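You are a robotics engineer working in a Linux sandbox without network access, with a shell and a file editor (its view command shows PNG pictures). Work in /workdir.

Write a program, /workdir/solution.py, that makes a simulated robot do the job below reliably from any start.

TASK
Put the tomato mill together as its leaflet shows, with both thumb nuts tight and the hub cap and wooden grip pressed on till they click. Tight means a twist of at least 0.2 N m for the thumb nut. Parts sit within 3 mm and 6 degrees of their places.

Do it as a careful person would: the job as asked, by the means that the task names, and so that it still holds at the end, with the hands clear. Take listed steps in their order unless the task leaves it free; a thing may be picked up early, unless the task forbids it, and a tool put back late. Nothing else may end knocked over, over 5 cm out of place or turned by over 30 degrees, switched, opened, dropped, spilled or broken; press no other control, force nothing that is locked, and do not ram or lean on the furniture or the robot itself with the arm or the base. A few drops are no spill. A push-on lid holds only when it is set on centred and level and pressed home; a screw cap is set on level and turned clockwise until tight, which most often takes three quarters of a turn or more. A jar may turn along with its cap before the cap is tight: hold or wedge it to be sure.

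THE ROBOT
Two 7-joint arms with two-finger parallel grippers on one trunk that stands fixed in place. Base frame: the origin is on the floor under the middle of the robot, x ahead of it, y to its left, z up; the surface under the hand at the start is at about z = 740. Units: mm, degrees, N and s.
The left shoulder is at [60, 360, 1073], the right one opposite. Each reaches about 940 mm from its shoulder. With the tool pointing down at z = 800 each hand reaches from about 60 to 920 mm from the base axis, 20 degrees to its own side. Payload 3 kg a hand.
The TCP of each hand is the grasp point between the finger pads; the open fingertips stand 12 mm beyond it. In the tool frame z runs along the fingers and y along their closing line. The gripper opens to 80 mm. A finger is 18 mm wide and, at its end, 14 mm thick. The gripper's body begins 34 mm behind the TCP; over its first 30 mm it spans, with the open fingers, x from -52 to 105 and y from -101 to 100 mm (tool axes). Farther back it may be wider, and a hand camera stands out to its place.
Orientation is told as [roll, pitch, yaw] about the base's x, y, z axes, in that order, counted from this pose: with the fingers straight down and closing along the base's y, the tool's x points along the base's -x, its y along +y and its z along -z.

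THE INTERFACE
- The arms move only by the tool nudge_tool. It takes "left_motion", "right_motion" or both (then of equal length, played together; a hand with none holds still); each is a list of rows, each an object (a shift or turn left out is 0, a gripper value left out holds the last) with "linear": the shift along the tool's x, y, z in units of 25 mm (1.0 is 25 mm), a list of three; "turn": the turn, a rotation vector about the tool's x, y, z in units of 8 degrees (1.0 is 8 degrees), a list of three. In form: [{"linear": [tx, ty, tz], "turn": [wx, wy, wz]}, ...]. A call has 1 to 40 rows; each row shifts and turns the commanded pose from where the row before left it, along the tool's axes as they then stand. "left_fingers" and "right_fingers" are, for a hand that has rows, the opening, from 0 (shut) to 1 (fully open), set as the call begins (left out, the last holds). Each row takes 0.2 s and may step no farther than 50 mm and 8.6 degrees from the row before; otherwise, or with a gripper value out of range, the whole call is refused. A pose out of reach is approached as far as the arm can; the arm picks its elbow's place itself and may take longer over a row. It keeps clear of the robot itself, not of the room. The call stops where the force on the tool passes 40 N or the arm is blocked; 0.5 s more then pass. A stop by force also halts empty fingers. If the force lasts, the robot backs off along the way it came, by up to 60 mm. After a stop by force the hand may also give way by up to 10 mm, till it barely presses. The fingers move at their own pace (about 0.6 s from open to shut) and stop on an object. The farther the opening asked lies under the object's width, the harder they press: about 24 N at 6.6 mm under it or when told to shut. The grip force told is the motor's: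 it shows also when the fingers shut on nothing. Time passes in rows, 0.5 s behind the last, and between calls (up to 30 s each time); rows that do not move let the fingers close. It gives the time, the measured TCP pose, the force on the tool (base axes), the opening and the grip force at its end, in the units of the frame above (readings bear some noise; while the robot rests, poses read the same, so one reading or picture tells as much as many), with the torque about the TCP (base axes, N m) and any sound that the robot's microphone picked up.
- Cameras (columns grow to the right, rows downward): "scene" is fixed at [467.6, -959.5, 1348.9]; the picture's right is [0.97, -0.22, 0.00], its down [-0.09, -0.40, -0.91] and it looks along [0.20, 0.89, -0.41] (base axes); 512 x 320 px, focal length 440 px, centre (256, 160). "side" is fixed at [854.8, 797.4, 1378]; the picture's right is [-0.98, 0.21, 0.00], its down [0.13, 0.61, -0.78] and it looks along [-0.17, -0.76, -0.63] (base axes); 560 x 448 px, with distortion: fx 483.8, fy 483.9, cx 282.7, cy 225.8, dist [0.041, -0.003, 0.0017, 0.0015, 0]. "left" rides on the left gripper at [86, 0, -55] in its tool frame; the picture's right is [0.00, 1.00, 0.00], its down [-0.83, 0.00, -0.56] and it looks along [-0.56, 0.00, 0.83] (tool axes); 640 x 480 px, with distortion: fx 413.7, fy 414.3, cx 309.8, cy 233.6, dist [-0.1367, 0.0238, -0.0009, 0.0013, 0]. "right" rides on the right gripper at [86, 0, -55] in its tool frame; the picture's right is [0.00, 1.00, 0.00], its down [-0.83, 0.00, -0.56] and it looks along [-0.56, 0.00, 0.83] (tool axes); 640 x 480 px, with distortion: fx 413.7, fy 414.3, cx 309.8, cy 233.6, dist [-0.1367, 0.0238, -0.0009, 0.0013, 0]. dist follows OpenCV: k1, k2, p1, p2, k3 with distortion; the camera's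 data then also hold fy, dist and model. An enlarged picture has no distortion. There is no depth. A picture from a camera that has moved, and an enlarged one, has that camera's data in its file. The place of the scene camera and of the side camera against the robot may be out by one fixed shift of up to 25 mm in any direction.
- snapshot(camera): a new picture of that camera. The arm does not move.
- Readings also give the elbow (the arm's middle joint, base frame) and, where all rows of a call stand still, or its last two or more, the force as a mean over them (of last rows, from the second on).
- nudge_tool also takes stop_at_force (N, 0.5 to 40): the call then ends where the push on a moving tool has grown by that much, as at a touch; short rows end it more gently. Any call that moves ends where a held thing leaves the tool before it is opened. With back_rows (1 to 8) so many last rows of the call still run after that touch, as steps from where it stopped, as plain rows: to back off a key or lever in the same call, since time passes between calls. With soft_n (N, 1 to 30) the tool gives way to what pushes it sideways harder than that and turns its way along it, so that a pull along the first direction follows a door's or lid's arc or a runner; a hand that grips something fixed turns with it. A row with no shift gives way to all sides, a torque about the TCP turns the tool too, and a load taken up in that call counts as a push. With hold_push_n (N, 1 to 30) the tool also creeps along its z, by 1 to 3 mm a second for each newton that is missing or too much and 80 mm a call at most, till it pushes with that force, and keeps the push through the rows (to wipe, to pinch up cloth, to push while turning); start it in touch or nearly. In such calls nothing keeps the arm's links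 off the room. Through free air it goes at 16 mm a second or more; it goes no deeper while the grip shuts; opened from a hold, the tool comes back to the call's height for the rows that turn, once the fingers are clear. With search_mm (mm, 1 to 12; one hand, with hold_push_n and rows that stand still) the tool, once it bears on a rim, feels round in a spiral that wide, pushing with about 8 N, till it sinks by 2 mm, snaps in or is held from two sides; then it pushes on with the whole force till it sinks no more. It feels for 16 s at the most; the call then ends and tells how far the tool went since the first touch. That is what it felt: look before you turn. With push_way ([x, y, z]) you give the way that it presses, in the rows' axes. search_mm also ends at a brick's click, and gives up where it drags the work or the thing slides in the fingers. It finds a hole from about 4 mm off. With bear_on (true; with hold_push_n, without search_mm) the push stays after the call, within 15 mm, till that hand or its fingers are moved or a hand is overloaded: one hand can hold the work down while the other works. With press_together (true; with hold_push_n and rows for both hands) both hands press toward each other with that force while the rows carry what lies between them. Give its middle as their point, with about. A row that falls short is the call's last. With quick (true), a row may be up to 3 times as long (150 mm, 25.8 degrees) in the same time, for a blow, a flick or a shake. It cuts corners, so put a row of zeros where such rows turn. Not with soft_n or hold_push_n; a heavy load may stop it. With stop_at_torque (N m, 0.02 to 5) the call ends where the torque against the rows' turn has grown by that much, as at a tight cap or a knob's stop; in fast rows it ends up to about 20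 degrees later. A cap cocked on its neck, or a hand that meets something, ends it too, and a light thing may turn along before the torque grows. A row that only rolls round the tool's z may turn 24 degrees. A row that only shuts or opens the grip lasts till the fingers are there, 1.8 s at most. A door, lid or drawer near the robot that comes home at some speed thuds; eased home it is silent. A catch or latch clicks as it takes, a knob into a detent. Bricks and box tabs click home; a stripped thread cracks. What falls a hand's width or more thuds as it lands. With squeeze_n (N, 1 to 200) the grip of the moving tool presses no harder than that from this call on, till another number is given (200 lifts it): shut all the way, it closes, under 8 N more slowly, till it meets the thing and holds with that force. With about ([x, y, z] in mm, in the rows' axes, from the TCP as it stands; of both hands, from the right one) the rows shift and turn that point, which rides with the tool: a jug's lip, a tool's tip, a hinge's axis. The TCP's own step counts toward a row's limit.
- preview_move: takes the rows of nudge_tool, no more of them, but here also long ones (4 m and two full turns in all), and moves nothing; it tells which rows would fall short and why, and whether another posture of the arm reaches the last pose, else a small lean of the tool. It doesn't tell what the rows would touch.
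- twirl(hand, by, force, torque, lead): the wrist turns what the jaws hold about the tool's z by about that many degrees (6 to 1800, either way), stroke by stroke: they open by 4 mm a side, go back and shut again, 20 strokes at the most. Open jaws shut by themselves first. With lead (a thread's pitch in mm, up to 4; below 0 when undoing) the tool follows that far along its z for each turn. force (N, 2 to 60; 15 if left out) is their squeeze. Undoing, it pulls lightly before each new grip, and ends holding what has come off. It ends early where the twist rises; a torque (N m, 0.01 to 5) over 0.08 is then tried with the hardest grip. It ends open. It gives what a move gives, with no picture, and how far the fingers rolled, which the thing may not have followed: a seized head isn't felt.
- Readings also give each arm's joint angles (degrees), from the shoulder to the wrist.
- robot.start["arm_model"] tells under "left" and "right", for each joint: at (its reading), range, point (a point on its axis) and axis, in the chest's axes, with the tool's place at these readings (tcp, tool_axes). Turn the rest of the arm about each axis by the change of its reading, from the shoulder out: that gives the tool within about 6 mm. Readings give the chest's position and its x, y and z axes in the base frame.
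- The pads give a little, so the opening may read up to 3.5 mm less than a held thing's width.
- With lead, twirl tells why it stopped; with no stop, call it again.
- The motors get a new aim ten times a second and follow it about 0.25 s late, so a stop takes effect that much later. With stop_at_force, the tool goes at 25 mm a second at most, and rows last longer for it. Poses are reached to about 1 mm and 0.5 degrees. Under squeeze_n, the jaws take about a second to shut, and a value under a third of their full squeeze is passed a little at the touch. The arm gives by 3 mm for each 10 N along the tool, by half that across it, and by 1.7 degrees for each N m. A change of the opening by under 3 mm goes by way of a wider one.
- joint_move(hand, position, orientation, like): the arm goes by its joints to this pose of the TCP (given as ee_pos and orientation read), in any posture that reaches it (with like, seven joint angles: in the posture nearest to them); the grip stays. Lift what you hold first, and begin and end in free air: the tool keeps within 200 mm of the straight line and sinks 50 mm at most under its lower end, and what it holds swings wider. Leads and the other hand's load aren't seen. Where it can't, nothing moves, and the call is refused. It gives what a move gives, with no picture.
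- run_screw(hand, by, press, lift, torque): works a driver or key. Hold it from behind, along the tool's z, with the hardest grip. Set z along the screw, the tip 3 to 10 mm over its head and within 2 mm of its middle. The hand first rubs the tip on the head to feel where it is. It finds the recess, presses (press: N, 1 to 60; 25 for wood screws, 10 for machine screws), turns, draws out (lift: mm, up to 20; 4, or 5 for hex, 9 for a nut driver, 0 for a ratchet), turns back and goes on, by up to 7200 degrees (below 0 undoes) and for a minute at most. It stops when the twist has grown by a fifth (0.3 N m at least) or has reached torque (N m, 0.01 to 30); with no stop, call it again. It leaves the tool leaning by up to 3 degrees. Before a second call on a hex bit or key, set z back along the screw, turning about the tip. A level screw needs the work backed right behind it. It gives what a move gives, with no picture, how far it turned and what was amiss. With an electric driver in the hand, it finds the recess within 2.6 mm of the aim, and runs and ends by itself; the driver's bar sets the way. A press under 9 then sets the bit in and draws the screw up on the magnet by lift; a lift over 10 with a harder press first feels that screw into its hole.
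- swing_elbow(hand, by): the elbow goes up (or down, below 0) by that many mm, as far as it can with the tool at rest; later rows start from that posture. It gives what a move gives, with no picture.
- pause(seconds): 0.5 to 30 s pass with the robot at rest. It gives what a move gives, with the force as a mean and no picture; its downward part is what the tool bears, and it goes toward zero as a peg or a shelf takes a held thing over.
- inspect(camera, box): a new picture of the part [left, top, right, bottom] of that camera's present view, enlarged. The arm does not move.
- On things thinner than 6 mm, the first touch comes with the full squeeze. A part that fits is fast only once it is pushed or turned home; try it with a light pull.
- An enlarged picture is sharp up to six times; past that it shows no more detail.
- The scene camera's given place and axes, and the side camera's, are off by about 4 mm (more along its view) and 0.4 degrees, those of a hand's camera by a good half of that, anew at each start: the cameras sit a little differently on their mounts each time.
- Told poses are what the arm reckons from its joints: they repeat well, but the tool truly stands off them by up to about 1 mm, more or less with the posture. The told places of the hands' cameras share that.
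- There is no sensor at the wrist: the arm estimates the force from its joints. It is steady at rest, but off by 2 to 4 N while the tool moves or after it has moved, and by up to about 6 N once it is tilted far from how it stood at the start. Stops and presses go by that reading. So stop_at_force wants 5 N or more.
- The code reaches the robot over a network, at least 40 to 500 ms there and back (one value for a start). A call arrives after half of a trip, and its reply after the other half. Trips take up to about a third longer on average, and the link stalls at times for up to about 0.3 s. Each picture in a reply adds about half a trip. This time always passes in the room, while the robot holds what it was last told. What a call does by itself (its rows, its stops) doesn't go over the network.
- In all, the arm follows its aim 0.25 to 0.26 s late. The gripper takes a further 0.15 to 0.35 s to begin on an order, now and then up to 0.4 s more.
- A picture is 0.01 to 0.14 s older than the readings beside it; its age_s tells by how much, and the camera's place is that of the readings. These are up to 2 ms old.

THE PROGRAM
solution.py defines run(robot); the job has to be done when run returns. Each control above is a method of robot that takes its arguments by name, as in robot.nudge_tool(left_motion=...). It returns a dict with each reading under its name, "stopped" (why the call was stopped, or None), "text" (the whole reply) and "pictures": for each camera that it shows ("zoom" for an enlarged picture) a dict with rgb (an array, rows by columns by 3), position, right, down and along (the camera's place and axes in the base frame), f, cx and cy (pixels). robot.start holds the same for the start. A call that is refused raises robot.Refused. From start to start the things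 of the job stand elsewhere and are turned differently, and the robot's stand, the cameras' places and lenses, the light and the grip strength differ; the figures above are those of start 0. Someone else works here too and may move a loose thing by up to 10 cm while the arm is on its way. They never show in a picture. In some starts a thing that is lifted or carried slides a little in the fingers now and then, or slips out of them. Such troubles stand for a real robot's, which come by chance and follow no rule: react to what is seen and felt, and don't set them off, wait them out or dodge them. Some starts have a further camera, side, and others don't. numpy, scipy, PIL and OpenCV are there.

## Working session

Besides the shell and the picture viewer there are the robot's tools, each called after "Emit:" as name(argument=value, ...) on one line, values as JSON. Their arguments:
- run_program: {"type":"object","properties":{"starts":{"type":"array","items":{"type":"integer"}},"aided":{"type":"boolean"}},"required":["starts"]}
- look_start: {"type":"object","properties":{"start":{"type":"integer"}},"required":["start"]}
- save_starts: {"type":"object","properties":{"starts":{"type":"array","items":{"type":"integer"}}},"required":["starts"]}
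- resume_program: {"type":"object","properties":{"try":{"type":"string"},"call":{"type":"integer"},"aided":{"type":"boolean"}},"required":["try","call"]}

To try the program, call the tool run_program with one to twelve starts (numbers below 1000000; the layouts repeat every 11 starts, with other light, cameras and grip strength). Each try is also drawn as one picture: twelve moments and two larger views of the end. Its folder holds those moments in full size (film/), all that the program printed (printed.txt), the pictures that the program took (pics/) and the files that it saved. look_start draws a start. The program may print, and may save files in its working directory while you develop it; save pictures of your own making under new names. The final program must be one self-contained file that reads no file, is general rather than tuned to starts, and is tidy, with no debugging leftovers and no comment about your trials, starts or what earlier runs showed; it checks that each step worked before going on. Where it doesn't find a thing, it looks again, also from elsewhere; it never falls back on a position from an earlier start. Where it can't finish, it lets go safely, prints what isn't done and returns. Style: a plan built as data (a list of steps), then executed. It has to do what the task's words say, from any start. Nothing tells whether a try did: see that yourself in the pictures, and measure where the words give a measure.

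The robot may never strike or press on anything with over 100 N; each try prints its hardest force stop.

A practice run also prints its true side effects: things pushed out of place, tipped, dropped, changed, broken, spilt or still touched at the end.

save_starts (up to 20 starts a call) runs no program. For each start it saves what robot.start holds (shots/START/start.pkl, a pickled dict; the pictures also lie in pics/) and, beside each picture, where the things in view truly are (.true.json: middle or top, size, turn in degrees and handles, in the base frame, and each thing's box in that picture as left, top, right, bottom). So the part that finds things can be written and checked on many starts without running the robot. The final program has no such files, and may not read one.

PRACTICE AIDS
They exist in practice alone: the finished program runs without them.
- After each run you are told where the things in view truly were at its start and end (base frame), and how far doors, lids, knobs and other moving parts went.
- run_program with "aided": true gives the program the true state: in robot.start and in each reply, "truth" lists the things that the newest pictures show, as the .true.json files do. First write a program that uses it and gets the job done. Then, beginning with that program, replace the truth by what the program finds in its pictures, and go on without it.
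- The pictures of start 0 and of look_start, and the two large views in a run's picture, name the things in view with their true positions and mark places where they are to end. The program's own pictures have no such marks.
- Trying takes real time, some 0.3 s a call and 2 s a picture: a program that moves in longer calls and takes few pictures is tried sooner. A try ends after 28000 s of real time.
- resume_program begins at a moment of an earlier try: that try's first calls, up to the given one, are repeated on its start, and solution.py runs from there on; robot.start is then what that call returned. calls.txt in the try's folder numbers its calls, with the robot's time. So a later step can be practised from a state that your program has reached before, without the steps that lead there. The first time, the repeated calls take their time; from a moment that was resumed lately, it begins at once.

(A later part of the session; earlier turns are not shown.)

Emit:
run_program(starts=[13,16,19], aided=true)

```text
start 13: the program ran to its end; ended at 919 s after 437 calls; force stops 0; side effects: none; picture: runs/028_start13/film.png
truly, at the start (base frame, mm): mill stand middle [812.0, 108.0, 828.0], turned -92.0 degrees; catch cup middle [707.0, 293.0, 766.0], turned -86.0 degrees; mill bowl middle [848.0, 329.0, 765.0], turned -82.0 degrees; sieve disc middle [890.0, -61.0, 750.0], turned -65.0 degrees; paddle spindle middle [778.0, -58.0, 791.0], turned -77.0 degrees; steel spring middle [813.0, -141.0, 760.0], turned -94.0 degrees; bridge bar middle [684.0, 114.0, 746.0], turned -90.0 degrees; spacer sleeve middle [582.0, 158.0, 751.0], turned -112.0 degrees; spacer sleeve middle [638.0, 131.0, 751.0], turned -107.0 degrees; crank arm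 middle [695.0, -45.0, 754.0], turned -109.0 degrees; thumb nut middle [627.0, 81.0, 747.0], turned -5.0 degrees; thumb nut middle [599.0, 16.0, 747.0], turned -23.0 degrees; hub cap middle [686.0, -118.0, 747.0], turned -97.0 degrees; wooden grip middle [872.0, -173.0, 758.0], turned -89.0 degrees; drying rod middle [810.0, -276.0, 758.0], turned -90.0 degrees; drying rod middle [810.0, -303.0, 758.0], turned -90.0 degrees
truly, at the end (base frame, mm): mill stand middle [769.0, 114.0, 828.0], turned -90.0 degrees; catch cup middle [721.0, 372.0, 766.0], turned -87.0 degrees; mill bowl middle [848.0, 329.0, 765.0], turned -82.0 degrees; sieve disc middle [793.0, -173.0, 750.0], turned -70.0 degrees; paddle spindle middle [638.0, 169.0, 791.0], turned -77.0 degrees; steel spring middle [986.0, -94.0, 751.0], turned -174.0 degrees; bridge bar middle [621.0, -128.0, 746.0], turned -90.0 degrees; spacer sleeve middle [582.0, 158.0, 751.0], turned -112.0 degrees; spacer sleeve middle [638.0, 131.0, 751.0], turned -107.0 degrees; crank arm middle [601.0, 310.0, 754.0], turned -107.0 degrees; thumb nut middle [627.0, 81.0, 747.0], turned -5.0 degrees; thumb nut middle [645.0, 260.0, 747.0], turned -136.0 degrees; hub cap middle [619.0, 21.0, 747.0], turned -83.0 degrees; wooden grip middle [692.0, -40.0, 758.0], turned -73.0 degrees; notched rail middle [650.0, -530.0, 751.0], turned -90.0 degrees
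cap: the cap was flipped by the harness
nut: the nut was flipped by the harness
grip: the grip was flipped by the harness
sieve: the sieve was flipped by the harness
The mill is put together.
sim time 919, calls 437, cpu 176

start 16: the program ran to its end; ended at 158 s after 104 calls; force stops 0; side effects: none; picture: runs/028_start16/film.png
truly, at the start (base frame, mm): mill stand middle [801.0, 99.0, 828.0], turned -93.0 degrees; catch cup middle [693.0, 340.0, 766.0], turned -108.0 degrees; mill bowl middle [877.0, 344.0, 765.0], turned -95.0 degrees; sieve disc middle [893.0, -89.0, 750.0], turned -79.0 degrees; paddle spindle middle [776.0, -67.0, 791.0], turned -90.0 degrees; steel spring middle [689.0, -164.0, 760.0], turned -99.0 degrees; bridge bar middle [698.0, 87.0, 746.0], turned -87.0 degrees; spacer sleeve middle [686.0, 207.0, 751.0], turned -97.0 degrees; spacer sleeve middle [625.0, 214.0, 751.0], turned -114.0 degrees; crank arm middle [597.0, -31.0, 754.0], turned -94.0 degrees; thumb nut middle [628.0, 71.0, 747.0], turned -8.0 degrees; thumb nut middle [593.0, 132.0, 747.0], turned -34.0 degrees; hub cap middle [608.0, -132.0, 747.0], turned -90.0 degrees; wooden grip middle [786.0, -136.0, 758.0], turned -117.0 degrees; drying rod middle [810.0, -249.0, 758.0], turned -90.0 degrees; drying rod middle [810.0, -276.0, 758.0], turned -90.0 degrees
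truly, at the end (base frame, mm): mill stand middle [765.0, 105.0, 828.0], turned -92.0 degrees; catch cup middle [693.0, 340.0, 766.0], turned -108.0 degrees; mill bowl middle [877.0, 344.0, 765.0], turned -95.0 degrees; sieve disc middle [893.0, -89.0, 750.0], turned -79.0 degrees; paddle spindle middle [776.0, -67.0, 791.0], turned -90.0 degrees; steel spring middle [689.0, -164.0, 760.0], turned -99.0 degrees; bridge bar middle [661.0, -109.0, 746.0], turned -107.0 degrees; spacer sleeve middle [687.0, 215.0, 751.0], turned -97.0 degrees; spacer sleeve middle [625.0, 214.0, 751.0], turned -114.0 degrees; crank arm middle [597.0, -31.0, 754.0], turned -94.0 degrees; thumb nut middle [628.0, 71.0, 747.0], turned -8.0 degrees; thumb nut middle [593.0, 132.0, 747.0], turned -34.0 degrees; hub cap middle [686.0, 196.0, 747.0], turned 140.0 degrees; wooden grip middle [786.0, -136.0, 758.0], turned -117.0 degrees; drying rod middle [810.0, -222.0, 758.0], turned -90.0 degrees; drying rod middle [810.0, -249.0, 758.0], turned -90.0 degrees
cap: the cap was flipped by the harness
cap: the right hand didn't get where it was sent (out of reach)
cap: the right hand didn't get where it was sent (out of reach)
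cap: the right hand didn't get where it was sent (out of reach)
GAVE UP cap
nut: the right hand didn't get where it was sent (out of reach)
nut: the right hand didn't get where it was sent (out of reach)
nut: the right hand didn't get where it was sent (out of reach)
nut: the right hand didn't get where it was sent (out of reach)
GAVE UP nut
crank: the right hand didn't get where it was sent (out of reach)
crank: the right hand didn't get where it was sent (out of reach)
crank: the right hand didn't get where it was sent (out of reach)
crank: the right hand didn't get where it was sent (out of reach)
GAVE UP crank
sieve: the right hand didn't get where it was sent (out of reach)
sieve: the right hand didn't get where it was sent (out of reach)
sieve: the right hand didn't get where it was sent (out of reach)
sieve: the right hand didn't get where it was sent (out of reach)
GAVE UP sieve
the right hand didn't get where it was sent (out of reach)
the right hand didn't get where it was sent (out of reach)
The mill is put together.
sim time 158, calls 104, cpu 37

start 19: the program ran to its end; ended at 1108 s after 450 calls; force stops 0; side effects: dr rod3 was pushed out of place; dr rod2 was pushed out of place; picture: runs/028_start19/film.png
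truly, at the start (base frame, mm): mill stand middle [820.0, 111.0, 828.0], turned -96.0 degrees; catch cup middle [710.0, 285.0, 766.0], turned -96.0 degrees; mill bowl middle [847.0, 330.0, 765.0], turned -97.0 degrees; sieve disc middle [886.0, -63.0, 750.0], turned -89.0 degrees; paddle spindle middle [785.0, -74.0, 791.0], turned -96.0 degrees; steel spring middle [690.0, -152.0, 760.0], turned -124.0 degrees; bridge bar middle [694.0, 130.0, 746.0], turned -93.0 degrees; spacer sleeve middle [627.0, 251.0, 751.0], turned -65.0 degrees; spacer sleeve middle [621.0, 212.0, 751.0], turned -98.0 degrees; crank arm middle [616.0, -50.0, 754.0], turned -106.0 degrees; thumb nut middle [600.0, 77.0, 747.0], turned 14.0 degrees; thumb nut middle [677.0, -33.0, 747.0], turned 29.0 degrees; hub cap middle [753.0, -171.0, 747.0], turned -68.0 degrees; wooden grip middle [859.0, -165.0, 758.0], turned -66.0 degrees
truly, at the end (base frame, mm): mill stand middle [781.0, 124.0, 828.0], turned -96.0 degrees; catch cup middle [710.0, 285.0, 766.0], turned -96.0 degrees; mill bowl middle [847.0, 330.0, 765.0], turned -97.0 degrees; sieve disc middle [612.0, -49.0, 750.0], turned -129.0 degrees; paddle spindle middle [689.0, 30.0, 791.0], turned 164.0 degrees; steel spring middle [690.0, -152.0, 760.0], turned -124.0 degrees; bridge bar middle [692.0, -88.0, 746.0], turned -133.0 degrees; spacer sleeve middle [627.0, 251.0, 751.0], turned -65.0 degrees; spacer sleeve middle [594.0, 391.0, 751.0], turned -98.0 degrees; crank arm middle [632.0, 57.0, 754.0], turned -91.0 degrees; thumb nut middle [687.0, 150.0, 747.0], turned 46.0 degrees; thumb nut middle [621.0, 151.0, 747.0], turned 29.0 degrees; hub cap middle [811.0, -163.0, 747.0], turned -63.0 degrees; wooden grip middle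 [651.0, 202.0, 758.0], turned -69.0 degrees; notched rail middle [650.0, -530.0, 751.0], turned -90.0 degrees
cap: the cap can't be seen where last found
nut: the nut was flipped by the harness
crank: the crank was flipped by the harness
crank: the crank can't be seen where last found
grip: the grip was flipped by the harness
grip: the grip can't be seen where last found
sieve: the right hand didn't get where it was sent (out of reach)
The mill is put together.
sim time 1108, calls 450, cpu 265
```

```bash
cd /workdir; grep -n "DROP" runs/028_start16/log.txt; awk '/DROP cap/{f=1} f' runs/028_start16/log.txt | head -24 | cut -c1-240; grep -B8 -m1 "DROP cap" runs/028_start16/log.txt | cut -c1-240
```

```text
67: 118.2 #59  DROP cap from (657,149,819) tilt 97
 118.2 #59  DROP cap from (657,149,819) tilt 97
 119.6 #60  . r 2 {'right_fingers': 0.75} (650.4,145.3,819.7) (-0.2,84.0,-150.1) F (-0.5,1.2,2.9)  w 59.3   
 121.0 #61  . r 4  (648.9,146.1,959.1) (0.3,83.8,-149.6) F (-0.3,1.2,2.1)  w 59.3   
 127.3 #62  . r 38 {'right_fingers': 1.0} (525.3,-169.0,1051.5) (-21.8,-21.1,77.6) F (-0.6,1.9,1.0)  w 80.1 J(54,4,-38,116,-164,-33,112)  
 128.3 #63  . r 14 {'right_fingers': 1.0} (524.9,-170.4,1051.5) (-21.8,-21.1,77.6) F (-0.9,1.8,0.9)  w 80.1 J(54,4,-38,116,-164,-33,112)  
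 129.3 #64  . r 14 {'right_fingers': 1.0} (521.7,-176.8,1050.6) (-20.7,-21.9,74.4) F (-0.3,1.4,0.6)  w 80.1 J(58,3,-42,117,-164,-33,115)  
 129.3 #64 > carry_out nut
 129.3 #64  > pick nut left
 130.7 #65   . r 14 {'right_fingers': 1.0} (521.6,-177.9,1050.6) (-20.7,-21.9,74.5) F (-0.8,1.7,0.8)  w 80.1 J(58,3,-42,117,-164,-33,115)  
 130.7 #65   TROUBLE the right hand didn't get where it was sent (out of reach)
 131.7 #66  . r 14 {'right_fingers': 1.0} (521.6,-178.0,1050.4) (-20.3,-22.2,73.9) F (-0.7,1.4,0.8)  w 80.1 J(58,3,-43,117,-164,-33,115)  
 132.7 #67  . r 14 {'right_fingers': 1.0} (521.1,-179.2,1050.9) (-20.3,-22.3,73.4) F (-1.2,1.9,0.4)  w 80.1 J(58,3,-43,117,-165,-32,116)  
 133.7 #68  . r 14 {'right_fingers': 1.0} (520.3,-179.2,1050.6) (-20.3,-22.3,73.4) F (-0.8,1.6,0.8)  w 80.1 J(59,3,-43,117,-165,-32,116)  
 133.7 #68 > carry_out crank
 133.7 #68  > pick crank right
 136.6 #69   . r 8 {'right_fingers': 0.48} (563.3,-90.2,953.4) (-8.9,-24.5,72.6) F (-1.3,0.7,0.3)  w 38.9 J(13,25,10,100,-164,-33,118)  
 136.6 #69   TROUBLE the right hand didn't get where it was sent (out of reach)
 138.1 #70  . r 14 {'right_fingers': 1.0} (560.0,-93.7,955.8) (-8.9,-24.6,71.1) F (-0.9,1.6,1.1)  w 80.1 J(14,24,9,102,-163,-32,120)  
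 139.2 #71  . r 13 {'right_fingers': 1.0} (556.2,-100.7,958.4) (-8.1,-24.5,69.2) F (-0.3,1.3,1.2)  w 80.1 J(14,23,8,103,-162,-33,120)  
 140.2 #72  . r 13 {'right_fingers': 1.0} (553.6,-106.1,960.0) (-7.7,-24.9,67.5) F (-0.2,1.7,1.0)  w 80.1 J(14,22,7,105,-161,-32,120)  
 140.2 #72 > carry_out grip
 140.2 #73  preview right right hand would fall short: row 4 (row 4: joint 5, 6 at its end (1 is at the shoulder); short by 57.0 mm and 34.0 degrees; another posture of the arm reaches the last pose)
 140.2 #74  preview right right hand would fall short: row 3, 4 (row 3: joint 5, 6 at its end (1 is at the shoulder); short by 6.0 mm and 3.0 degrees; another posture of the arm reaches the last pose)
 140.2 #75  preview right right hand would fall short: row 2, 3, 4, 5, 6 (row 2: joint 6, 7 at its end (1 is at the shoulder); short by 77.0 mm and 47.0 degrees; another posture of the arm reaches the last pose)
 101.8 #52   > lift right
 103.1 #53    . r 4 {'stop_at_force': 14} (606.3,-131.5,771.2) (0.1,-13.1,-14.9) F (-1.5,0.6,-1.1)  w 19.4   
 103.1 #53    < lift (1.0)
 103.1 #54   fit28 see_held  cap ['r13'] e0.90 c0.43 s0.86 d (-0.4,0.0,1.7) (-0.1,-0.4,-0.0) mid (607.6,-131.9,763.7) y0.1 t0.5 TRUE (608,-132,763) y-90.0 t0 z(756,770)
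 106.6 #56  . r 8  (606.4,-131.6,969.4) (0.1,-13.0,-14.9) F (-1.1,1.1,0.7)  w 19.4 J(10,11,14,124,-18,37,52)  
 115.5 #57  . r 40  (642.3,94.8,839.0) (-60.8,46.0,140.3) F (-1.3,0.4,2.9)  w 19.4 J(47,44,-9,100,-162,33,35)  
 117.5 #58  . r 7  (650.5,145.1,820.0) (-0.8,84.0,-150.7) F (-0.4,0.5,2.5)  w 19.4   
 118.2 #59  . r 1  (650.4,145.3,819.8) (-0.1,84.0,-150.1) F (-0.4,1.2,2.8)  w 19.4   
 118.2 #59  DROP cap from (657,149,819) tilt 97
```

```bash
cd /workdir; grep -v "^ *[0-9.]* #[0-9]* *\. " runs/028_start19/log.txt | grep -v "refit search_about\|see_held\|lift\|take_lookout\|let_go\|recheck" | cut -c1-215 | sed -n 12,150p
```

```text
 111.7 #47   fit28 refit look_close cap ['r12'] e0.12 c0.05 s0.88 d (-3.5,4.7,0.1) (0.0,0.0,0.0) mid (749.9,-166.4,747.1) y-0.0 t0.0 TRUE (811,-163,747) y-63.0 t0 z(740,754)
 111.7 #47   fit29 refit either_way cap ['r12'] e0.12 c0.05 s0.89 d (1.4,-0.8,0.0) (-0.0,0.0,-0.0) mid (751.3,-167.1,747.0) y180.0 t180.0 TRUE (811,-163,747) y-63.0 t0 z(740,754)
 111.7 #47   fit30 either_way  cap~ ['r12'] e0.05 c0.05 s0.70 d (0.1,0.3,0.1) (0.0,-0.0,0.0) mid (751.4,-166.8,747.1) y180.0 t180.0 TRUE (811,-163,747) y-63.0 t0 z(740,754)
 111.7 #47   TROUBLE the cap can't be seen where last found
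 118.6 #49  > survey cap
 132.5 #58   sightings44 cap (811,-163,747) t0 m1.04 sc0.95 q0.78 | (811,-162,747) t179 m0.81 sc0.74 q0.60 | (722,102,768) t89 m0.69 sc0.81 q0.35 TRUE (811,-163,747) y-63.0 t0 z(740,754)
 132.5 #58   > seek_on_table cap  
 143.5 #62    fit45 refit turned_best cap ['r17'] e0.89 c0.69 s0.89 d (0.9,0.7,0.1) (-0.0,-0.0,0.0) mid (812.4,-162.2,747.1) y0.0 t0.0 TRUE (811,-163,747) y-63.0 t0 z(740,754)
 143.5 #62    fit46 refit either_way cap ['r17'] e0.58 c0.67 s0.84 d (-2.1,-0.5,0.0) (0.0,-0.0,0.0) mid (810.3,-162.7,747.0) y-180.0 t180.0 TRUE (811,-163,747) y-63.0 t0 z(740,754)
 143.5 #62    fit47 either_way  cap~ ['r17'] e0.12 c0.87 s0.71 d (0.4,0.2,0.2) (-0.0,0.0,-0.0) mid (810.7,-162.5,747.2) y-180.0 t180.0 TRUE (811,-163,747) y-63.0 t0 z(740,754)
 143.5 #62  > seek_on_table cap 
 148.7 #67   fit48 refit turned_best cap ['r18'] e0.90 c0.68 s0.89 d (-0.7,-0.1,0.0) (0.0,-0.0,0.0) mid (811.7,-162.3,747.0) y0.0 t0.0 TRUE (811,-163,747) y-63.0 t0 z(740,754)
 148.7 #67   fit49 refit either_way cap ['r18'] e0.59 c0.66 s0.84 d (-2.2,-0.5,-0.0) (0.0,-0.0,0.0) mid (809.5,-162.8,747.0) y-180.0 t180.0 TRUE (811,-163,747) y-63.0 t0 z(740,754)
 148.7 #67   fit50 either_way  cap~ ['r18'] e0.11 c0.85 s0.71 d (-0.5,0.1,-0.2) (-0.0,-0.0,-0.0) mid (809.1,-162.7,746.8) y-180.0 t180.0 TRUE (811,-163,747) y-63.0 t0 z(740,754)
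 148.7 #67  RIGHTED cap
 148.7 #67 > carry_out nut
 148.7 #67  > pick nut left
 161.0 #73   fit58 refit look_close nut ['l20'] e0.90 c0.86 s1.00 d (0.0,0.5,-0.0) (0.0,-0.0,-0.0) mid (600.7,77.4,747.0) y-0.0 t0.0 TRUE (600,77,747) y14.0 t0 z(740,754)
 161.0 #73   fit59 refit either_way nut ['l20'] e0.50 c0.87 s0.99 d (0.8,0.0,0.0) (0.0,-0.0,0.0) mid (601.5,77.4,747.0) y-180.0 t180.0 TRUE (600,77,747) y14.0 t0 z(740,754)
 161.0 #73   fit60 either_way  nut~ ['l20'] e0.54 c0.76 s0.96 d (-0.7,-0.1,-0.1) (0.0,-0.0,-0.0) mid (600.8,77.3,746.9) y-180.0 t180.0 TRUE (600,77,747) y14.0 t0 z(740,754)
 169.8 #80  preview left left hand would fall short: row 3, 4 (row 3: joint 2, 5 at its end (1 is at the shoulder); short by 3.0 mm and 4.0 degrees; another posture of the arm reaches the last pose)
 191.5 #85  JOINT_MOVE left (459.5,339.9,1102.9) (3,-27,0,142,-0,66,3) None
 199.6 #87  DROP nut from (658,135,860) tilt 111
 203.0 #89  > survey nut
 210.7 #91   JOINT_MOVE left (460.0,340.2,1102.8) (3,-27,0,141,0,66,3) None
 225.2 #100   sightings77 nut (687,150,747) t0 m1.02 sc0.98 q0.73 | (688,151,747) t179 m0.76 sc0.86 q0.41 | (692,151,754) t88 m0.57 sc0.62 q0.33 TRUE (687,150,747) y46.0 t0 z(740,754)
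 225.2 #100   > seek_on_table nut  
 240.9 #105    fit78 refit turned_best nut ['l26'] e0.91 c0.82 s0.82 d (0.5,-0.2,-0.0) (-0.0,-0.0,-0.0) mid (687.7,150.2,747.0) y0.0 t0.0 TRUE (687,150,747) y46.0 t0 z(740,754)
 240.9 #105    fit79 refit either_way nut ['l26'] e0.50 c0.85 s0.84 d (4.0,-1.6,0.2) (-0.0,-0.0,-0.0) mid (691.7,148.7,747.2) y-180.0 t180.0 TRUE (687,150,747) y46.0 t0 z(740,754)
 240.9 #105    fit80 either_way  nut~ ['l26'] e0.20 c0.88 s0.76 d (0.2,-0.3,0.1) (0.0,-0.0,-0.0) mid (691.9,148.4,747.1) y180.0 t180.0 TRUE (687,150,747) y46.0 t0 z(740,754)
 240.9 #105  > seek_on_table nut 
 246.0 #110   fit81 refit turned_best nut ['l27'] e0.91 c0.83 s0.82 d (0.2,0.2,-0.0) (-0.0,-0.0,-0.0) mid (687.8,150.4,747.0) y-0.0 t0.0 TRUE (687,150,747) y46.0 t0 z(740,754)
 246.0 #110   fit82 refit either_way nut ['l27'] e0.51 c0.85 s0.84 d (4.0,-1.4,0.3) (-0.0,-0.0,-0.0) mid (691.9,149.0,747.3) y-180.0 t180.0 TRUE (687,150,747) y46.0 t0 z(740,754)
 246.0 #110   fit83 either_way  nut~ ['l27'] e0.20 c0.88 s0.75 d (0.3,-0.0,0.1) (0.0,-0.0,-0.0) mid (692.1,149.0,747.1) y180.0 t180.0 TRUE (687,150,747) y46.0 t0 z(740,754)
 246.0 #110  > seek_on_table nut 
 257.7 #116   fit84 refit turned_best nut ['r28'] e0.89 c0.79 s0.83 d (0.1,0.0,-0.1) (0.0,-0.0,0.0) mid (677.8,-32.6,746.9) y-0.0 t0.0 TRUE (677,-33,747) y29.0 t0 z(740,754)
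 257.7 #116   fit85 refit either_way nut ['r28'] e0.49 c0.81 s0.83 d (3.6,1.9,0.3) (0.0,-0.0,-0.0) mid (681.4,-30.7,747.3) y180.0 t180.0 TRUE (677,-33,747) y29.0 t0 z(740,754)
 257.7 #116   fit86 either_way  nut~ ['r28'] e0.17 c0.88 s0.72 d (0.2,0.1,0.1) (0.0,-0.0,-0.0) mid (681.5,-30.6,747.1) y180.0 t180.0 TRUE (677,-33,747) y29.0 t0 z(740,754)
 257.7 #116  RIGHTED nut
 257.7 #116 > carry_out crank
 257.7 #116  > pick crank right
 264.9 #121   fit90 refit look_close crank ['r30'] e0.73 c0.88 s0.93 d (0.8,0.9,0.3) (0.0,-0.0,0.3) mid (617.1,-48.4,754.3) y-106.0 t0.0 TRUE (616,-50,754) y-106.0 t0 z(740,768)
 289.1 #131  DROP crank from (632,51,816) tilt 110
 310.4 #136  JOINT_MOVE right (459.8,-340.3,1103.1) (15,-28,-11,142,-6,66,7) None
 311.8 #137  > survey crank
 326.3 #146   sightings107 crank (634,29,747) t164 m0.78 sc0.90 q0.39 | (625,230,748) t163 m0.68 sc0.80 q0.34 | (719,188,750) t89 m0.68 sc0.84 q0.30 TRUE (630,26,748) y138.0 t157 z(723,773)
 326.3 #146   > seek_on_table crank  
 363.4 #151    fit108 refit turned_best crank ['l36'] e0.40 c0.95 s0.85 d (-0.4,-0.5,-0.0) (0.1,0.7,2.6) mid (632.3,27.7,747.2) y137.6 t164.4 TRUE (630,26,748) y138.0 t157 z(723,773)
 363.4 #151   > seek_on_table crank  
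 387.8 #156    fit195 refit turned_best crank ['l37'] e0.30 c0.89 s0.77 d (-0.2,-1.6,-0.0) (-0.2,-0.6,-1.5) mid (624.4,228.0,747.8) y-102.8 t163.1 TRUE (630,26,748) y138.0 t157 z(723,773)
 387.8 #156   > seek_on_table crank  
 408.0 #161    fit285 refit turned_best crank ['l38'] e0.38 c0.52 s0.98 d (-2.4,4.7,-0.1) (0.2,-0.6,-1.4) mid (717.2,192.7,750.0) y78.1 t90.5 TRUE (630,26,748) y138.0 t157 z(723,773)
 408.0 #163  > pick crank left
 431.9 #168   fit379 refit look_close crank ['l40'] e0.71 c0.90 s0.59 d (-1.2,1.1,-0.2) (0.5,-0.4,-0.7) mid (629.6,26.8,749.5) y136.5 t156.4 TRUE (630,26,748) y138.0 t157 z(723,773)
 440.9 #174  > set_down left 
 454.3 #179  > seek_on_table crank 
 464.6 #184   fit383 refit turned_best crank ['l42'] e0.35 c0.91 s0.98 d (1.9,-1.3,0.0) (-0.0,0.0,-0.9) mid (632.6,49.7,754.0) y-93.6 t0.0 TRUE (632,57,754) y-91.0 t0 z(740,768)
 464.6 #185  > pick crank left
 485.3 #190   fit478 refit look_close crank ['l44'] e0.28 c0.90 s1.00 d (2.5,-0.6,0.0) (-0.0,-0.3,2.0) mid (622.5,61.4,749.9) y-91.7 t174.7 TRUE (632,57,754) y-91.0 t0 z(740,768)
 485.3 #190   TROUBLE the crank can't be seen where last found
 485.3 #190  > survey crank
 506.3 #200   sightings492 crank (639,52,751) t89 m0.76 sc0.86 q0.39 | (638,60,750) t91 m0.75 sc0.85 q0.39 | (638,43,750) t90 m0.72 sc0.83 q0.37 TRUE (632,57,754) y-91.0 t0 z(740,768)
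 506.3 #200   > seek_on_table crank  
 546.4 #205    fit493 refit turned_best crank ['l49'] e0.40 c0.91 s0.93 d (-4.1,-0.9,-0.1) (0.4,0.7,-3.7) mid (635.8,50.3,750.5) y85.1 t90.2 TRUE (632,57,754) y-91.0 t0 z(740,768)
 546.4 #205  > seek_on_table crank 
 568.1 #210   fit583 refit turned_best crank ['l50'] e0.69 c0.91 s0.97 d (1.1,-0.2,0.0) (-0.0,0.0,-0.6) mid (633.0,58.6,754.1) y-92.0 t0.0 TRUE (632,57,754) y-91.0 t0 z(740,768)
 568.1 #210  RIGHTED crank
 568.1 #210 > carry_out grip
 568.1 #210  > pick grip right
 582.4 #216   fit584 refit look_close grip ['r52'] e0.93 c0.68 s0.88 d (-0.2,0.0,0.1) (0.0,0.0,-0.0) mid (859.0,-164.2,757.9) y-0.0 t0.0 TRUE (859,-165,758) y-66.0 t0 z(740,776)
 582.4 #216   fit585 refit either_way grip ['r52'] e0.59 c0.69 s0.85 d (-2.0,0.6,-0.6) (0.0,0.0,0.0) mid (857.0,-163.7,757.2) y-180.0 t180.0 TRUE (859,-165,758) y-66.0 t0 z(740,776)
 582.4 #216   fit586 either_way  grip~ ['r52'] e0.31 c0.67 s0.51 d (0.1,-0.2,0.1) (0.0,0.0,-0.0) mid (857.1,-163.9,757.9) y-180.0 t180.0 TRUE (859,-165,758) y-66.0 t0 z(740,776)
 606.5 #226  DROP grip from (633,-65,802) tilt 108
 617.9 #229  > survey grip
 633.4 #238   sightings603 grip (689,-56,753) t89 m0.67 sc0.73 q0.39 | (681,-55,770) t90 m0.54 sc0.58 q0.32 | (688,-54,758) t0 m0.50 sc0.54 q0.29 TRUE (687,-55,758) y112.0 t67 z(737,779)
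 633.4 #238   > seek_on_table grip  
 645.8 #242    fit604 refit turned_best grip ['r58'] e0.31 c0.71 s0.88 d (4.1,2.1,0.1) (-0.0,-0.0,5.4) mid (692.6,-52.7,752.9) y-164.6 t89.6 TRUE (687,-55,758) y112.0 t67 z(737,779)
 645.8 #242   > seek_on_table grip  
 653.5 #247    fit623 refit turned_best grip ['r59'] e0.34 c0.35 s0.84 d (-1.1,-4.7,-0.0) (-0.1,0.0,-0.5) mid (867.6,-238.5,770.6) y85.5 t89.1 TRUE (687,-55,758) y112.0 t67 z(737,779)
 653.5 #251  > pick nut left
 691.4 #257   fit635 refit look_close nut ['l61'] e0.75 c0.62 s0.86 d (0.3,-0.2,0.0) (-0.0,-0.0,-0.0) mid (678.1,-32.8,747.0) y-0.0 t0.0 TRUE (677,-33,747) y29.0 t0 z(740,754)
 691.4 #257   fit636 refit either_way nut ['l61'] e0.44 c0.58 s0.87 d (0.7,-3.0,0.1) (0.0,0.0,-0.0) mid (678.8,-35.9,747.1) y180.0 t180.0 TRUE (677,-33,747) y29.0 t0 z(740,754)
 691.4 #257   fit637 either_way  nut~ ['l61'] e0.30 c0.51 s0.83 d (-0.0,-0.3,0.1) (0.0,0.0,0.0) mid (678.8,-36.2,747.1) y180.0 t180.0 TRUE (677,-33,747) y29.0 t0 z(740,754)
 700.6 #263  > set_down left 
 714.6 #270  > pick sleeve left
 736.5 #275   fit648 refit look_close sleeve ['l64'] e0.88 c0.96 s0.85 d (-0.2,-0.2,-0.1) (-0.0,-0.0,0.0) mid (620.9,211.9,750.9) y0.0 t0.0 TRUE (621,212,751) y-98.0 t0 z(740,762)
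 745.2 #281  > set_down left 
 757.8 #287  > pick nut right
 770.6 #291   TROUBLE the grip can't be seen where last found
 775.6 #292  > survey grip
 790.8 #301   sightings672 grip (669,-15,753) t88 m0.91 sc0.92 q0.60 | (666,-11,771) t89 m0.52 sc0.54 q0.32 | (670,-14,758) t0 m0.43 sc0.46 q0.26 TRUE (669,-16,752) y-64.0 t90 z(737,767)
 790.8 #301   > seek_on_table grip  
 801.7 #305    fit673 refit turned_best grip ['r71'] e0.79 c0.75 s0.89 d (-0.3,-1.1,-0.2) (-0.3,0.6,-0.1) mid (668.3,-16.5,752.8) y-155.4 t89.2 TRUE (669,-16,752) y-64.0 t90 z(737,767)
 801.7 #305  > pick grip right
 819.4 #310   fit684 refit look_close grip ['r73'] e0.84 c0.69 s0.84 d (0.1,0.4,-0.1) (-0.1,0.3,0.0) mid (668.4,-16.0,752.5) y-157.8 t89.6 TRUE (669,-16,752) y-64.0 t90 z(737,767)
 828.2 #316  > set_down right 
 839.2 #322  > pick grip left
 855.2 #328   fit692 refit look_close grip ['l76'] e0.83 c0.82 s0.88 d (0.4,-0.1,-0.2) (0.0,-0.3,-0.2) mid (651.4,-29.2,752.3) y-178.4 t89.7 TRUE (652,-29,752) y-84.0 t90 z(737,767)
 864.1 #334  > set_down left 
 874.8 #339  > seek_on_table grip 
 890.0 #343   JOINT_MOVE left (459.9,339.6,1103.0) (3,-27,0,141,0,66,3) None
 896.6 #348   fit696 refit turned_best grip ['r78'] e0.87 c0.70 s0.88 d (-2.2,1.1,-0.3) (0.0,-0.0,-0.0) mid (648.8,-27.9,757.5) y-173.7 t0.0 TRUE (649,-28,758) y-69.0 t0 z(740,776)
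 896.6 #348   fit697 refit either_way grip ['r78'] e0.50 c0.68 s0.88 d (-2.4,-1.4,-0.3) (0.0,-0.0,-0.0) mid (646.4,-29.3,757.5) y6.3 t180.0 TRUE (649,-28,758) y-69.0 t0 z(740,776)
 896.6 #348   fit698 either_way  grip~ ['r78'] e0.19 c0.71 s0.54 d (-0.0,-0.4,-0.1) (-0.0,-0.0,-0.0) mid (646.4,-29.7,757.7) y6.3 t180.0 TRUE (649,-28,758) y-69.0 t0 z(740,776)
 896.6 #348  RIGHTED grip
 896.6 #348 > carry_out sieve
 896.6 #351  > pick spindle right
 911.9 #356   fit705 refit look_close spindle ['r80'] e0.61 c0.90 s0.80 d (0.4,-0.6,0.0) (-0.0,0.0,-1.1) mid (785.0,-81.3,791.0) y23.9 t0.0 TRUE (785,-74,791) y-96.0 t0 z(740,842)
 920.7 #362  > set_down right 
 934.4 #369  preview left left hand would fall short: row 2, 3, 4, 5 (row 2: the arm would meet the other arm; short by 80.0 mm and 9.0 degrees; no clear posture reaches the last pose from here; it does with the too
 934.4 #369  > pick grip left
 949.0 #375   fit715 refit look_close grip ['l83'] e0.93 c0.74 s0.88 d (0.3,-0.6,0.0) (-0.0,0.0,-0.0) mid (649.1,-28.5,757.8) y-173.7 t0.0 TRUE (649,-28,758) y-69.0 t0 z(740,776)
 949.0 #375   fit716 refit either_way grip ['l83'] e0.51 c0.72 s0.91 d (-0.1,1.4,-0.2) (-0.0,0.0,0.0) mid (649.0,-27.2,757.6) y6.3 t180.0 TRUE (649,-28,758) y-69.0 t0 z(740,776)
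 949.0 #375   fit717 either_way  grip~ ['l83'] e0.23 c0.86 s0.75 d (0.4,-0.4,0.1) (-0.0,0.0,-0.0) mid (649.4,-27.6,757.9) y6.3 t180.0 TRUE (649,-28,758) y-69.0 t0 z(740,776)
 957.8 #381  > set_down left 
 970.7 #390  > pick sieve right
 993.8 #395   JOINT_MOVE right (460.1,-340.6,1103.0) (15,-28,-11,141,-5,66,7) None
1003.4 #399   fit723 refit look_close sieve ['r86'] e0.91 c0.80 s0.92 d (0.4,-0.2,0.5) (0.0,-0.0,0.0) mid (885.0,-62.7,751.0) y0.0 t0.0 TRUE (886,-63,750) y-89.0 t0 z(740,761)
1012.3 #405  > set_down right 
1026.1 #412  > pick sieve right
1032.6 #417   fit734 refit look_close sieve ['r89'] e0.94 c0.79 s0.88 d (1.0,1.5,0.4) (0.0,-0.0,-0.0) mid (612.0,-47.5,750.9) y-0.0 t0.0 TRUE (612,-48,750) y-90.0 t0 z(740,761)
1058.5 #427  > set_down right 
1072.9 #433  > survey sieve
1097.2 #444  > seek_on_table sieve 
1103.1 #448   fit752 refit turned_best sieve ['r95'] e0.65 c0.86 s0.95 d (2.5,0.7,-0.1) (-0.0,0.0,-0.0) mid (613.5,-48.3,750.4) y-39.5 t0.0 TRUE (612,-49,750) y-129.0 t0 z(740,761)
1103.1 #448  RIGHTED sieve
```

View /workdir/runs/028_start19/film.png

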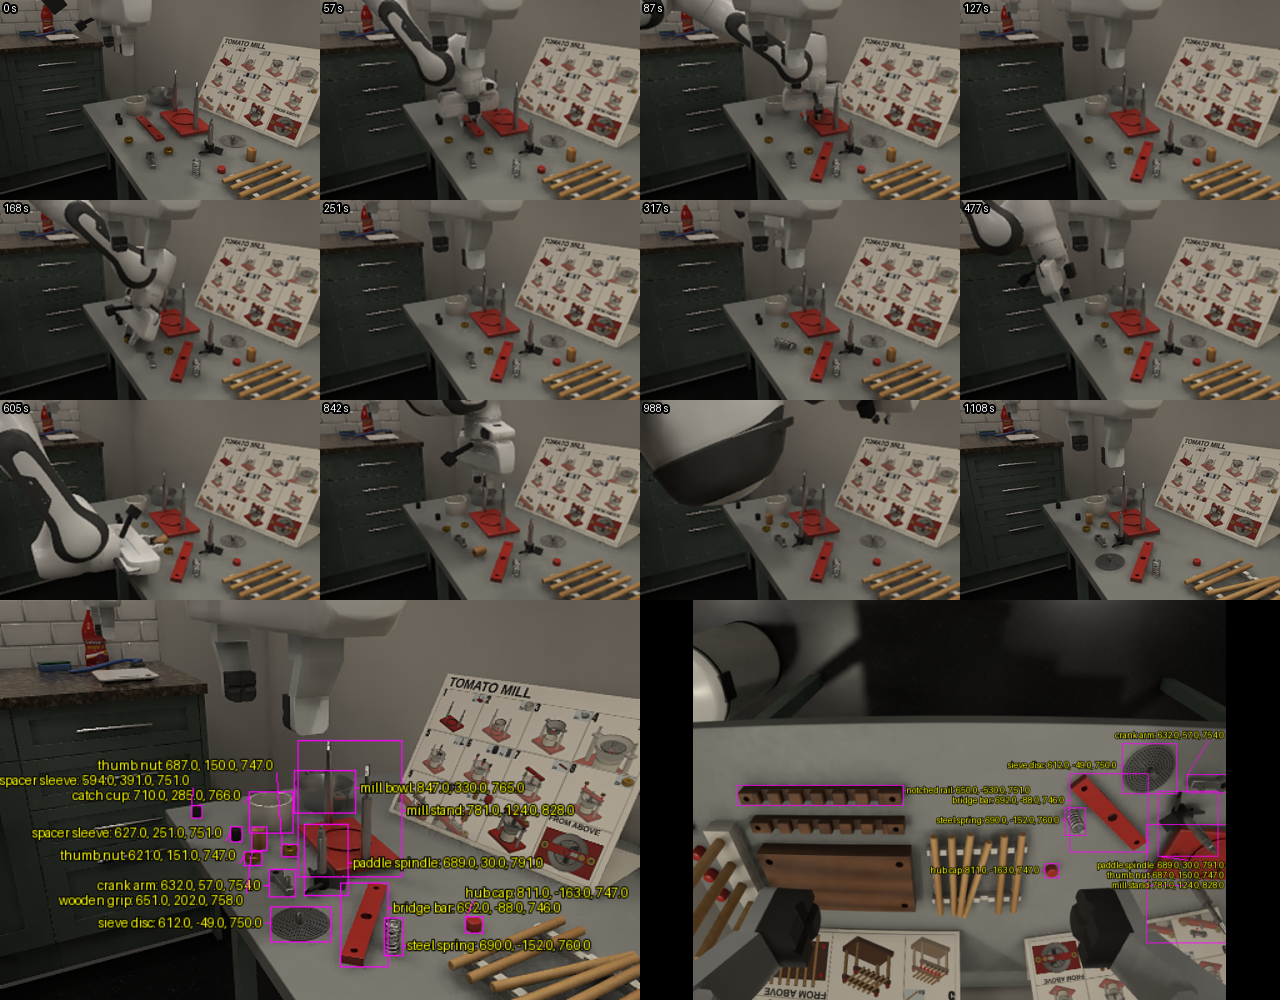

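```bash
cd /workdir; awk '$1>=985' runs/028_start19/log.txt | grep -v "fit[0-9]" | cut -c1-200 | head -60
```

```text
 986.8 #393   . r 31 {'right_fingers': 0.31} (868.3,-67.3,953.3) (0.2,37.9,-164.6) F (0.1,2.4,0.2)  w 24.8 J(164,-73,-114,66,-88,44,-140)  
 988.5 #394   . r 4  (868.0,-67.3,1102.8) (0.0,37.7,-164.8) F (-0.2,3.1,0.1)  w 24.8   
 993.8 #395   JOINT_MOVE right (460.1,-340.6,1103.0) (15,-28,-11,141,-5,66,7) None
1000.9 #396   . r 31 {'right_fingers': 0.31} (869.5,-66.7,955.3) (0.2,38.0,-165.1) F (-0.8,1.2,1.6)  w 24.8 J(16,52,6,71,-18,20,-162)  
1003.4 #398   . r 4  (868.8,-65.8,804.4) (0.0,38.1,-164.8) F (-0.8,1.8,-0.1)  w 24.8   
1005.5 #400   . r 3  (869.7,-66.3,785.6) (-0.1,38.1,-164.9) F (-0.4,1.2,2.1)  w 24.8   
1007.0 #401   . r 2 {'stop_at_force': 9} (869.8,-66.9,777.4) (0.0,38.1,-164.9) F (-0.4,0.9,1.3)  w 24.8   
1008.7 #402   . r 4 {'stop_at_force': 9} (880.6,-65.0,763.0) (0.0,38.1,-164.9) F (0.4,1.0,1.9)  w 24.8   
1010.6 #403   . r 3 {'right_fingers': 0.0} (880.6,-64.8,763.4) (-0.1,38.1,-164.9) F (0.1,1.4,2.1)  w 10.8   
1010.6 #403   > lift right
1012.3 #404    . r 4 {'stop_at_force': 14} (880.5,-63.9,777.8) (0.0,38.1,-164.9) F (1.3,1.7,0.4)  w 10.8   
1012.3 #404    < lift (1.0)
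1012.3 #405  > set_down right 
1017.2 #406   . r 16  (606.3,-50.9,789.2) (0.1,38.1,-164.8) F (-0.7,2.2,0.4)  w 10.8 J(58,45,-28,126,-7,-23,-145)  
1018.4 #407   . r 1  (606.4,-50.5,775.2) (0.0,38.1,-164.8) F (0.7,2.1,3.0)  w 10.8   
1021.3 #408   . r 12 {'stop_at_force': 6} (607.0,-49.6,763.3) (-0.1,38.1,-164.9) F (-2.5,-0.2,1.5)  w 10.8  STOP stopped in row 9 (right hand): the force on the tool changed by as much as was asked; t
1022.4 #409   . r 1 {'stop_at_force': 20} (607.0,-49.6,763.3) (0.0,38.1,-164.9) F (-2.4,-0.1,1.4)  w 10.8   
1022.4 #409   > let_go right
1024.1 #410    . r 2 {'right_fingers': 0.31} (607.0,-49.5,763.3) (0.0,38.1,-165.4) F (-2.0,0.3,0.7)  w 24.6   
1026.1 #411    . r 5  (595.9,-53.4,804.6) (0.0,38.1,-165.3) F (-1.4,1.1,1.6)  w 24.6   
1026.1 #412  > pick sieve right
1028.5 #413   . r 4  (595.8,-52.8,954.3) (0.0,38.1,-165.3) F (-0.9,2.6,0.9)  w 24.6   
1030.1 #414   . r 2 {'right_fingers': 0.31} (597.2,-52.5,955.0) (-0.2,44.6,-165.0) F (-1.6,2.9,1.9)  w 24.6   
1032.6 #416   . r 4  (597.2,-52.1,799.3) (-0.3,45.2,-165.3) F (-1.6,1.5,-0.5)  w 24.6   
1034.8 #418   . r 3  (598.0,-51.1,780.5) (0.4,44.7,-164.7) F (-1.1,0.5,0.7)  w 24.6   
1035.9 #419   . r 2 {'stop_at_force': 9} (598.2,-51.5,780.4) (0.4,44.7,-164.8) F (-0.8,1.0,-0.2)  w 24.6   
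1037.6 #420   . r 4 {'stop_at_force': 9} (610.0,-48.0,766.9) (0.4,44.7,-164.7) F (-1.9,1.0,2.0)  w 24.6   
1039.7 #421   . r 3 {'right_fingers': 0.0} (609.8,-47.8,767.0) (0.4,44.7,-164.7) F (-2.2,0.3,1.6)  w 10.5   
1039.7 #421   > lift right
1041.4 #422    . r 4 {'stop_at_force': 14} (610.3,-47.2,781.7) (0.4,44.7,-164.7) F (-1.1,0.8,-0.4)  w 10.5   
1041.4 #422    < lift (1.0)
1046.6 #425  . r 8  (610.5,-47.6,978.0) (0.4,44.6,-164.7) F (0.3,2.3,-0.2)  w 10.5 J(79,22,-52,134,-11,-11,-146)  
1056.8 #426  . r 33  (789.9,-76.7,866.9) (-55.6,-67.6,114.6) F (-1.6,1.4,0.8)  w 10.5 J(-16,99,71,39,-165,-33,56)  
1056.8 #426  > lift right
1058.5 #427   . r 4 {'stop_at_force': 14} (790.5,-76.0,880.4) (-55.8,-67.6,114.8) F (-0.8,0.8,-4.2)  w 10.5   
1058.5 #427   < lift (1.0)
1058.5 #427  > set_down right 
1064.4 #428   . r 23  (609.8,-47.8,786.2) (0.2,45.4,155.6) F (0.6,0.5,1.1)  w 10.5 J(10,43,28,112,-98,52,-45)  
1065.5 #429   . r 1  (609.8,-47.9,778.4) (0.0,45.3,155.5) F (-0.1,0.9,1.0)  w 10.5   
1068.0 #430   . r 11 {'stop_at_force': 6} (610.0,-47.5,767.8) (0.1,45.3,155.6) F (-0.4,2.0,4.3)  w 10.5  STOP stopped in row 8 (right hand): the force on the tool changed by as much as was asked; the 
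1069.1 #431   . r 1 {'stop_at_force': 20} (610.3,-47.7,768.0) (0.0,44.9,155.5) F (-0.5,1.5,4.2)  w 10.5   
1069.1 #431   > let_go right
1070.8 #432    . r 2 {'right_fingers': 0.31} (610.2,-47.7,767.9) (0.0,44.9,155.5) F (-1.1,1.4,3.6)  w 25.4   
1072.9 #433    . r 5  (598.8,-42.6,808.2) (0.0,44.9,155.5) F (-0.2,0.8,3.8)  w 25.4   
1072.9 #433  > survey sieve
1074.7 #434   . r 4  (598.9,-42.1,955.4) (0.0,44.9,155.5) F (-2.5,1.2,0.9)  w 25.4   
1081.9 #435   . r 27 {'right_fingers': 1.0} (458.9,-339.1,1103.2) (0.1,0.0,-0.2) F (1.2,0.0,0.1)  w 79.9 J(-15,-29,16,142,9,66,-4)  
1084.2 #436   . l 6 {'left_fingers': 1.0} (640.4,298.8,1039.6) (0.0,8.0,-0.2) F (1.6,-1.1,0.1)  w 79.9   
1087.0 #438   . l 6 {'left_fingers': 1.0} (640.0,129.7,1040.7) (0.1,8.0,-0.1) F (0.6,0.3,0.3)  w 79.9   
1090.1 #440   . l 8 {'left_fingers': 1.0} (459.5,340.5,1102.8) (-0.4,-0.4,-0.2) F (0.9,-2.3,0.5)  w 79.9 J(-0,-28,3,142,2,65,1)  
1093.8 #441   . r 10 {'right_fingers': 1.0} (640.3,-20.3,1039.2) (-0.1,8.1,-0.2) F (1.5,1.7,-1.1)  w 79.9 J(4,32,34,82,-13,78,38)  
1097.2 #443   . r 6 {'right_fingers': 1.0} (639.7,-189.5,1038.9) (-0.1,8.1,-0.2) F (0.2,2.4,-0.2)  w 79.9   
1097.2 #444  > seek_on_table sieve 
1097.2 #444   > take_lookout right  
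1101.7 #446    . r 8 {'right_fingers': 1.0} (516.4,-103.1,954.7) (-0.2,-14.0,29.1) F (1.9,0.5,0.4)  w 79.9 J(-10,1,39,141,-3,24,2)  
1103.1 #447    . r 2  (517.3,-103.4,890.9) (0.0,-14.2,29.5) F (-0.9,0.7,1.1)  w 79.9   
1103.1 #447    < take_lookout (1.0)
1103.1 #448  RIGHTED sieve
1105.2 #449 . r 2  (516.9,-103.4,954.8) (0.1,-14.2,29.5) F (-0.6,0.0,1.0)  w 79.9   
1108.1 #450 . r 10 {'right_fingers': 1.0} (459.7,-340.1,1103.9) (0.1,0.2,0.1) F (-0.4,0.9,1.4)  w 79.9 J(-24,-30,23,141,12,68,-8)  
```

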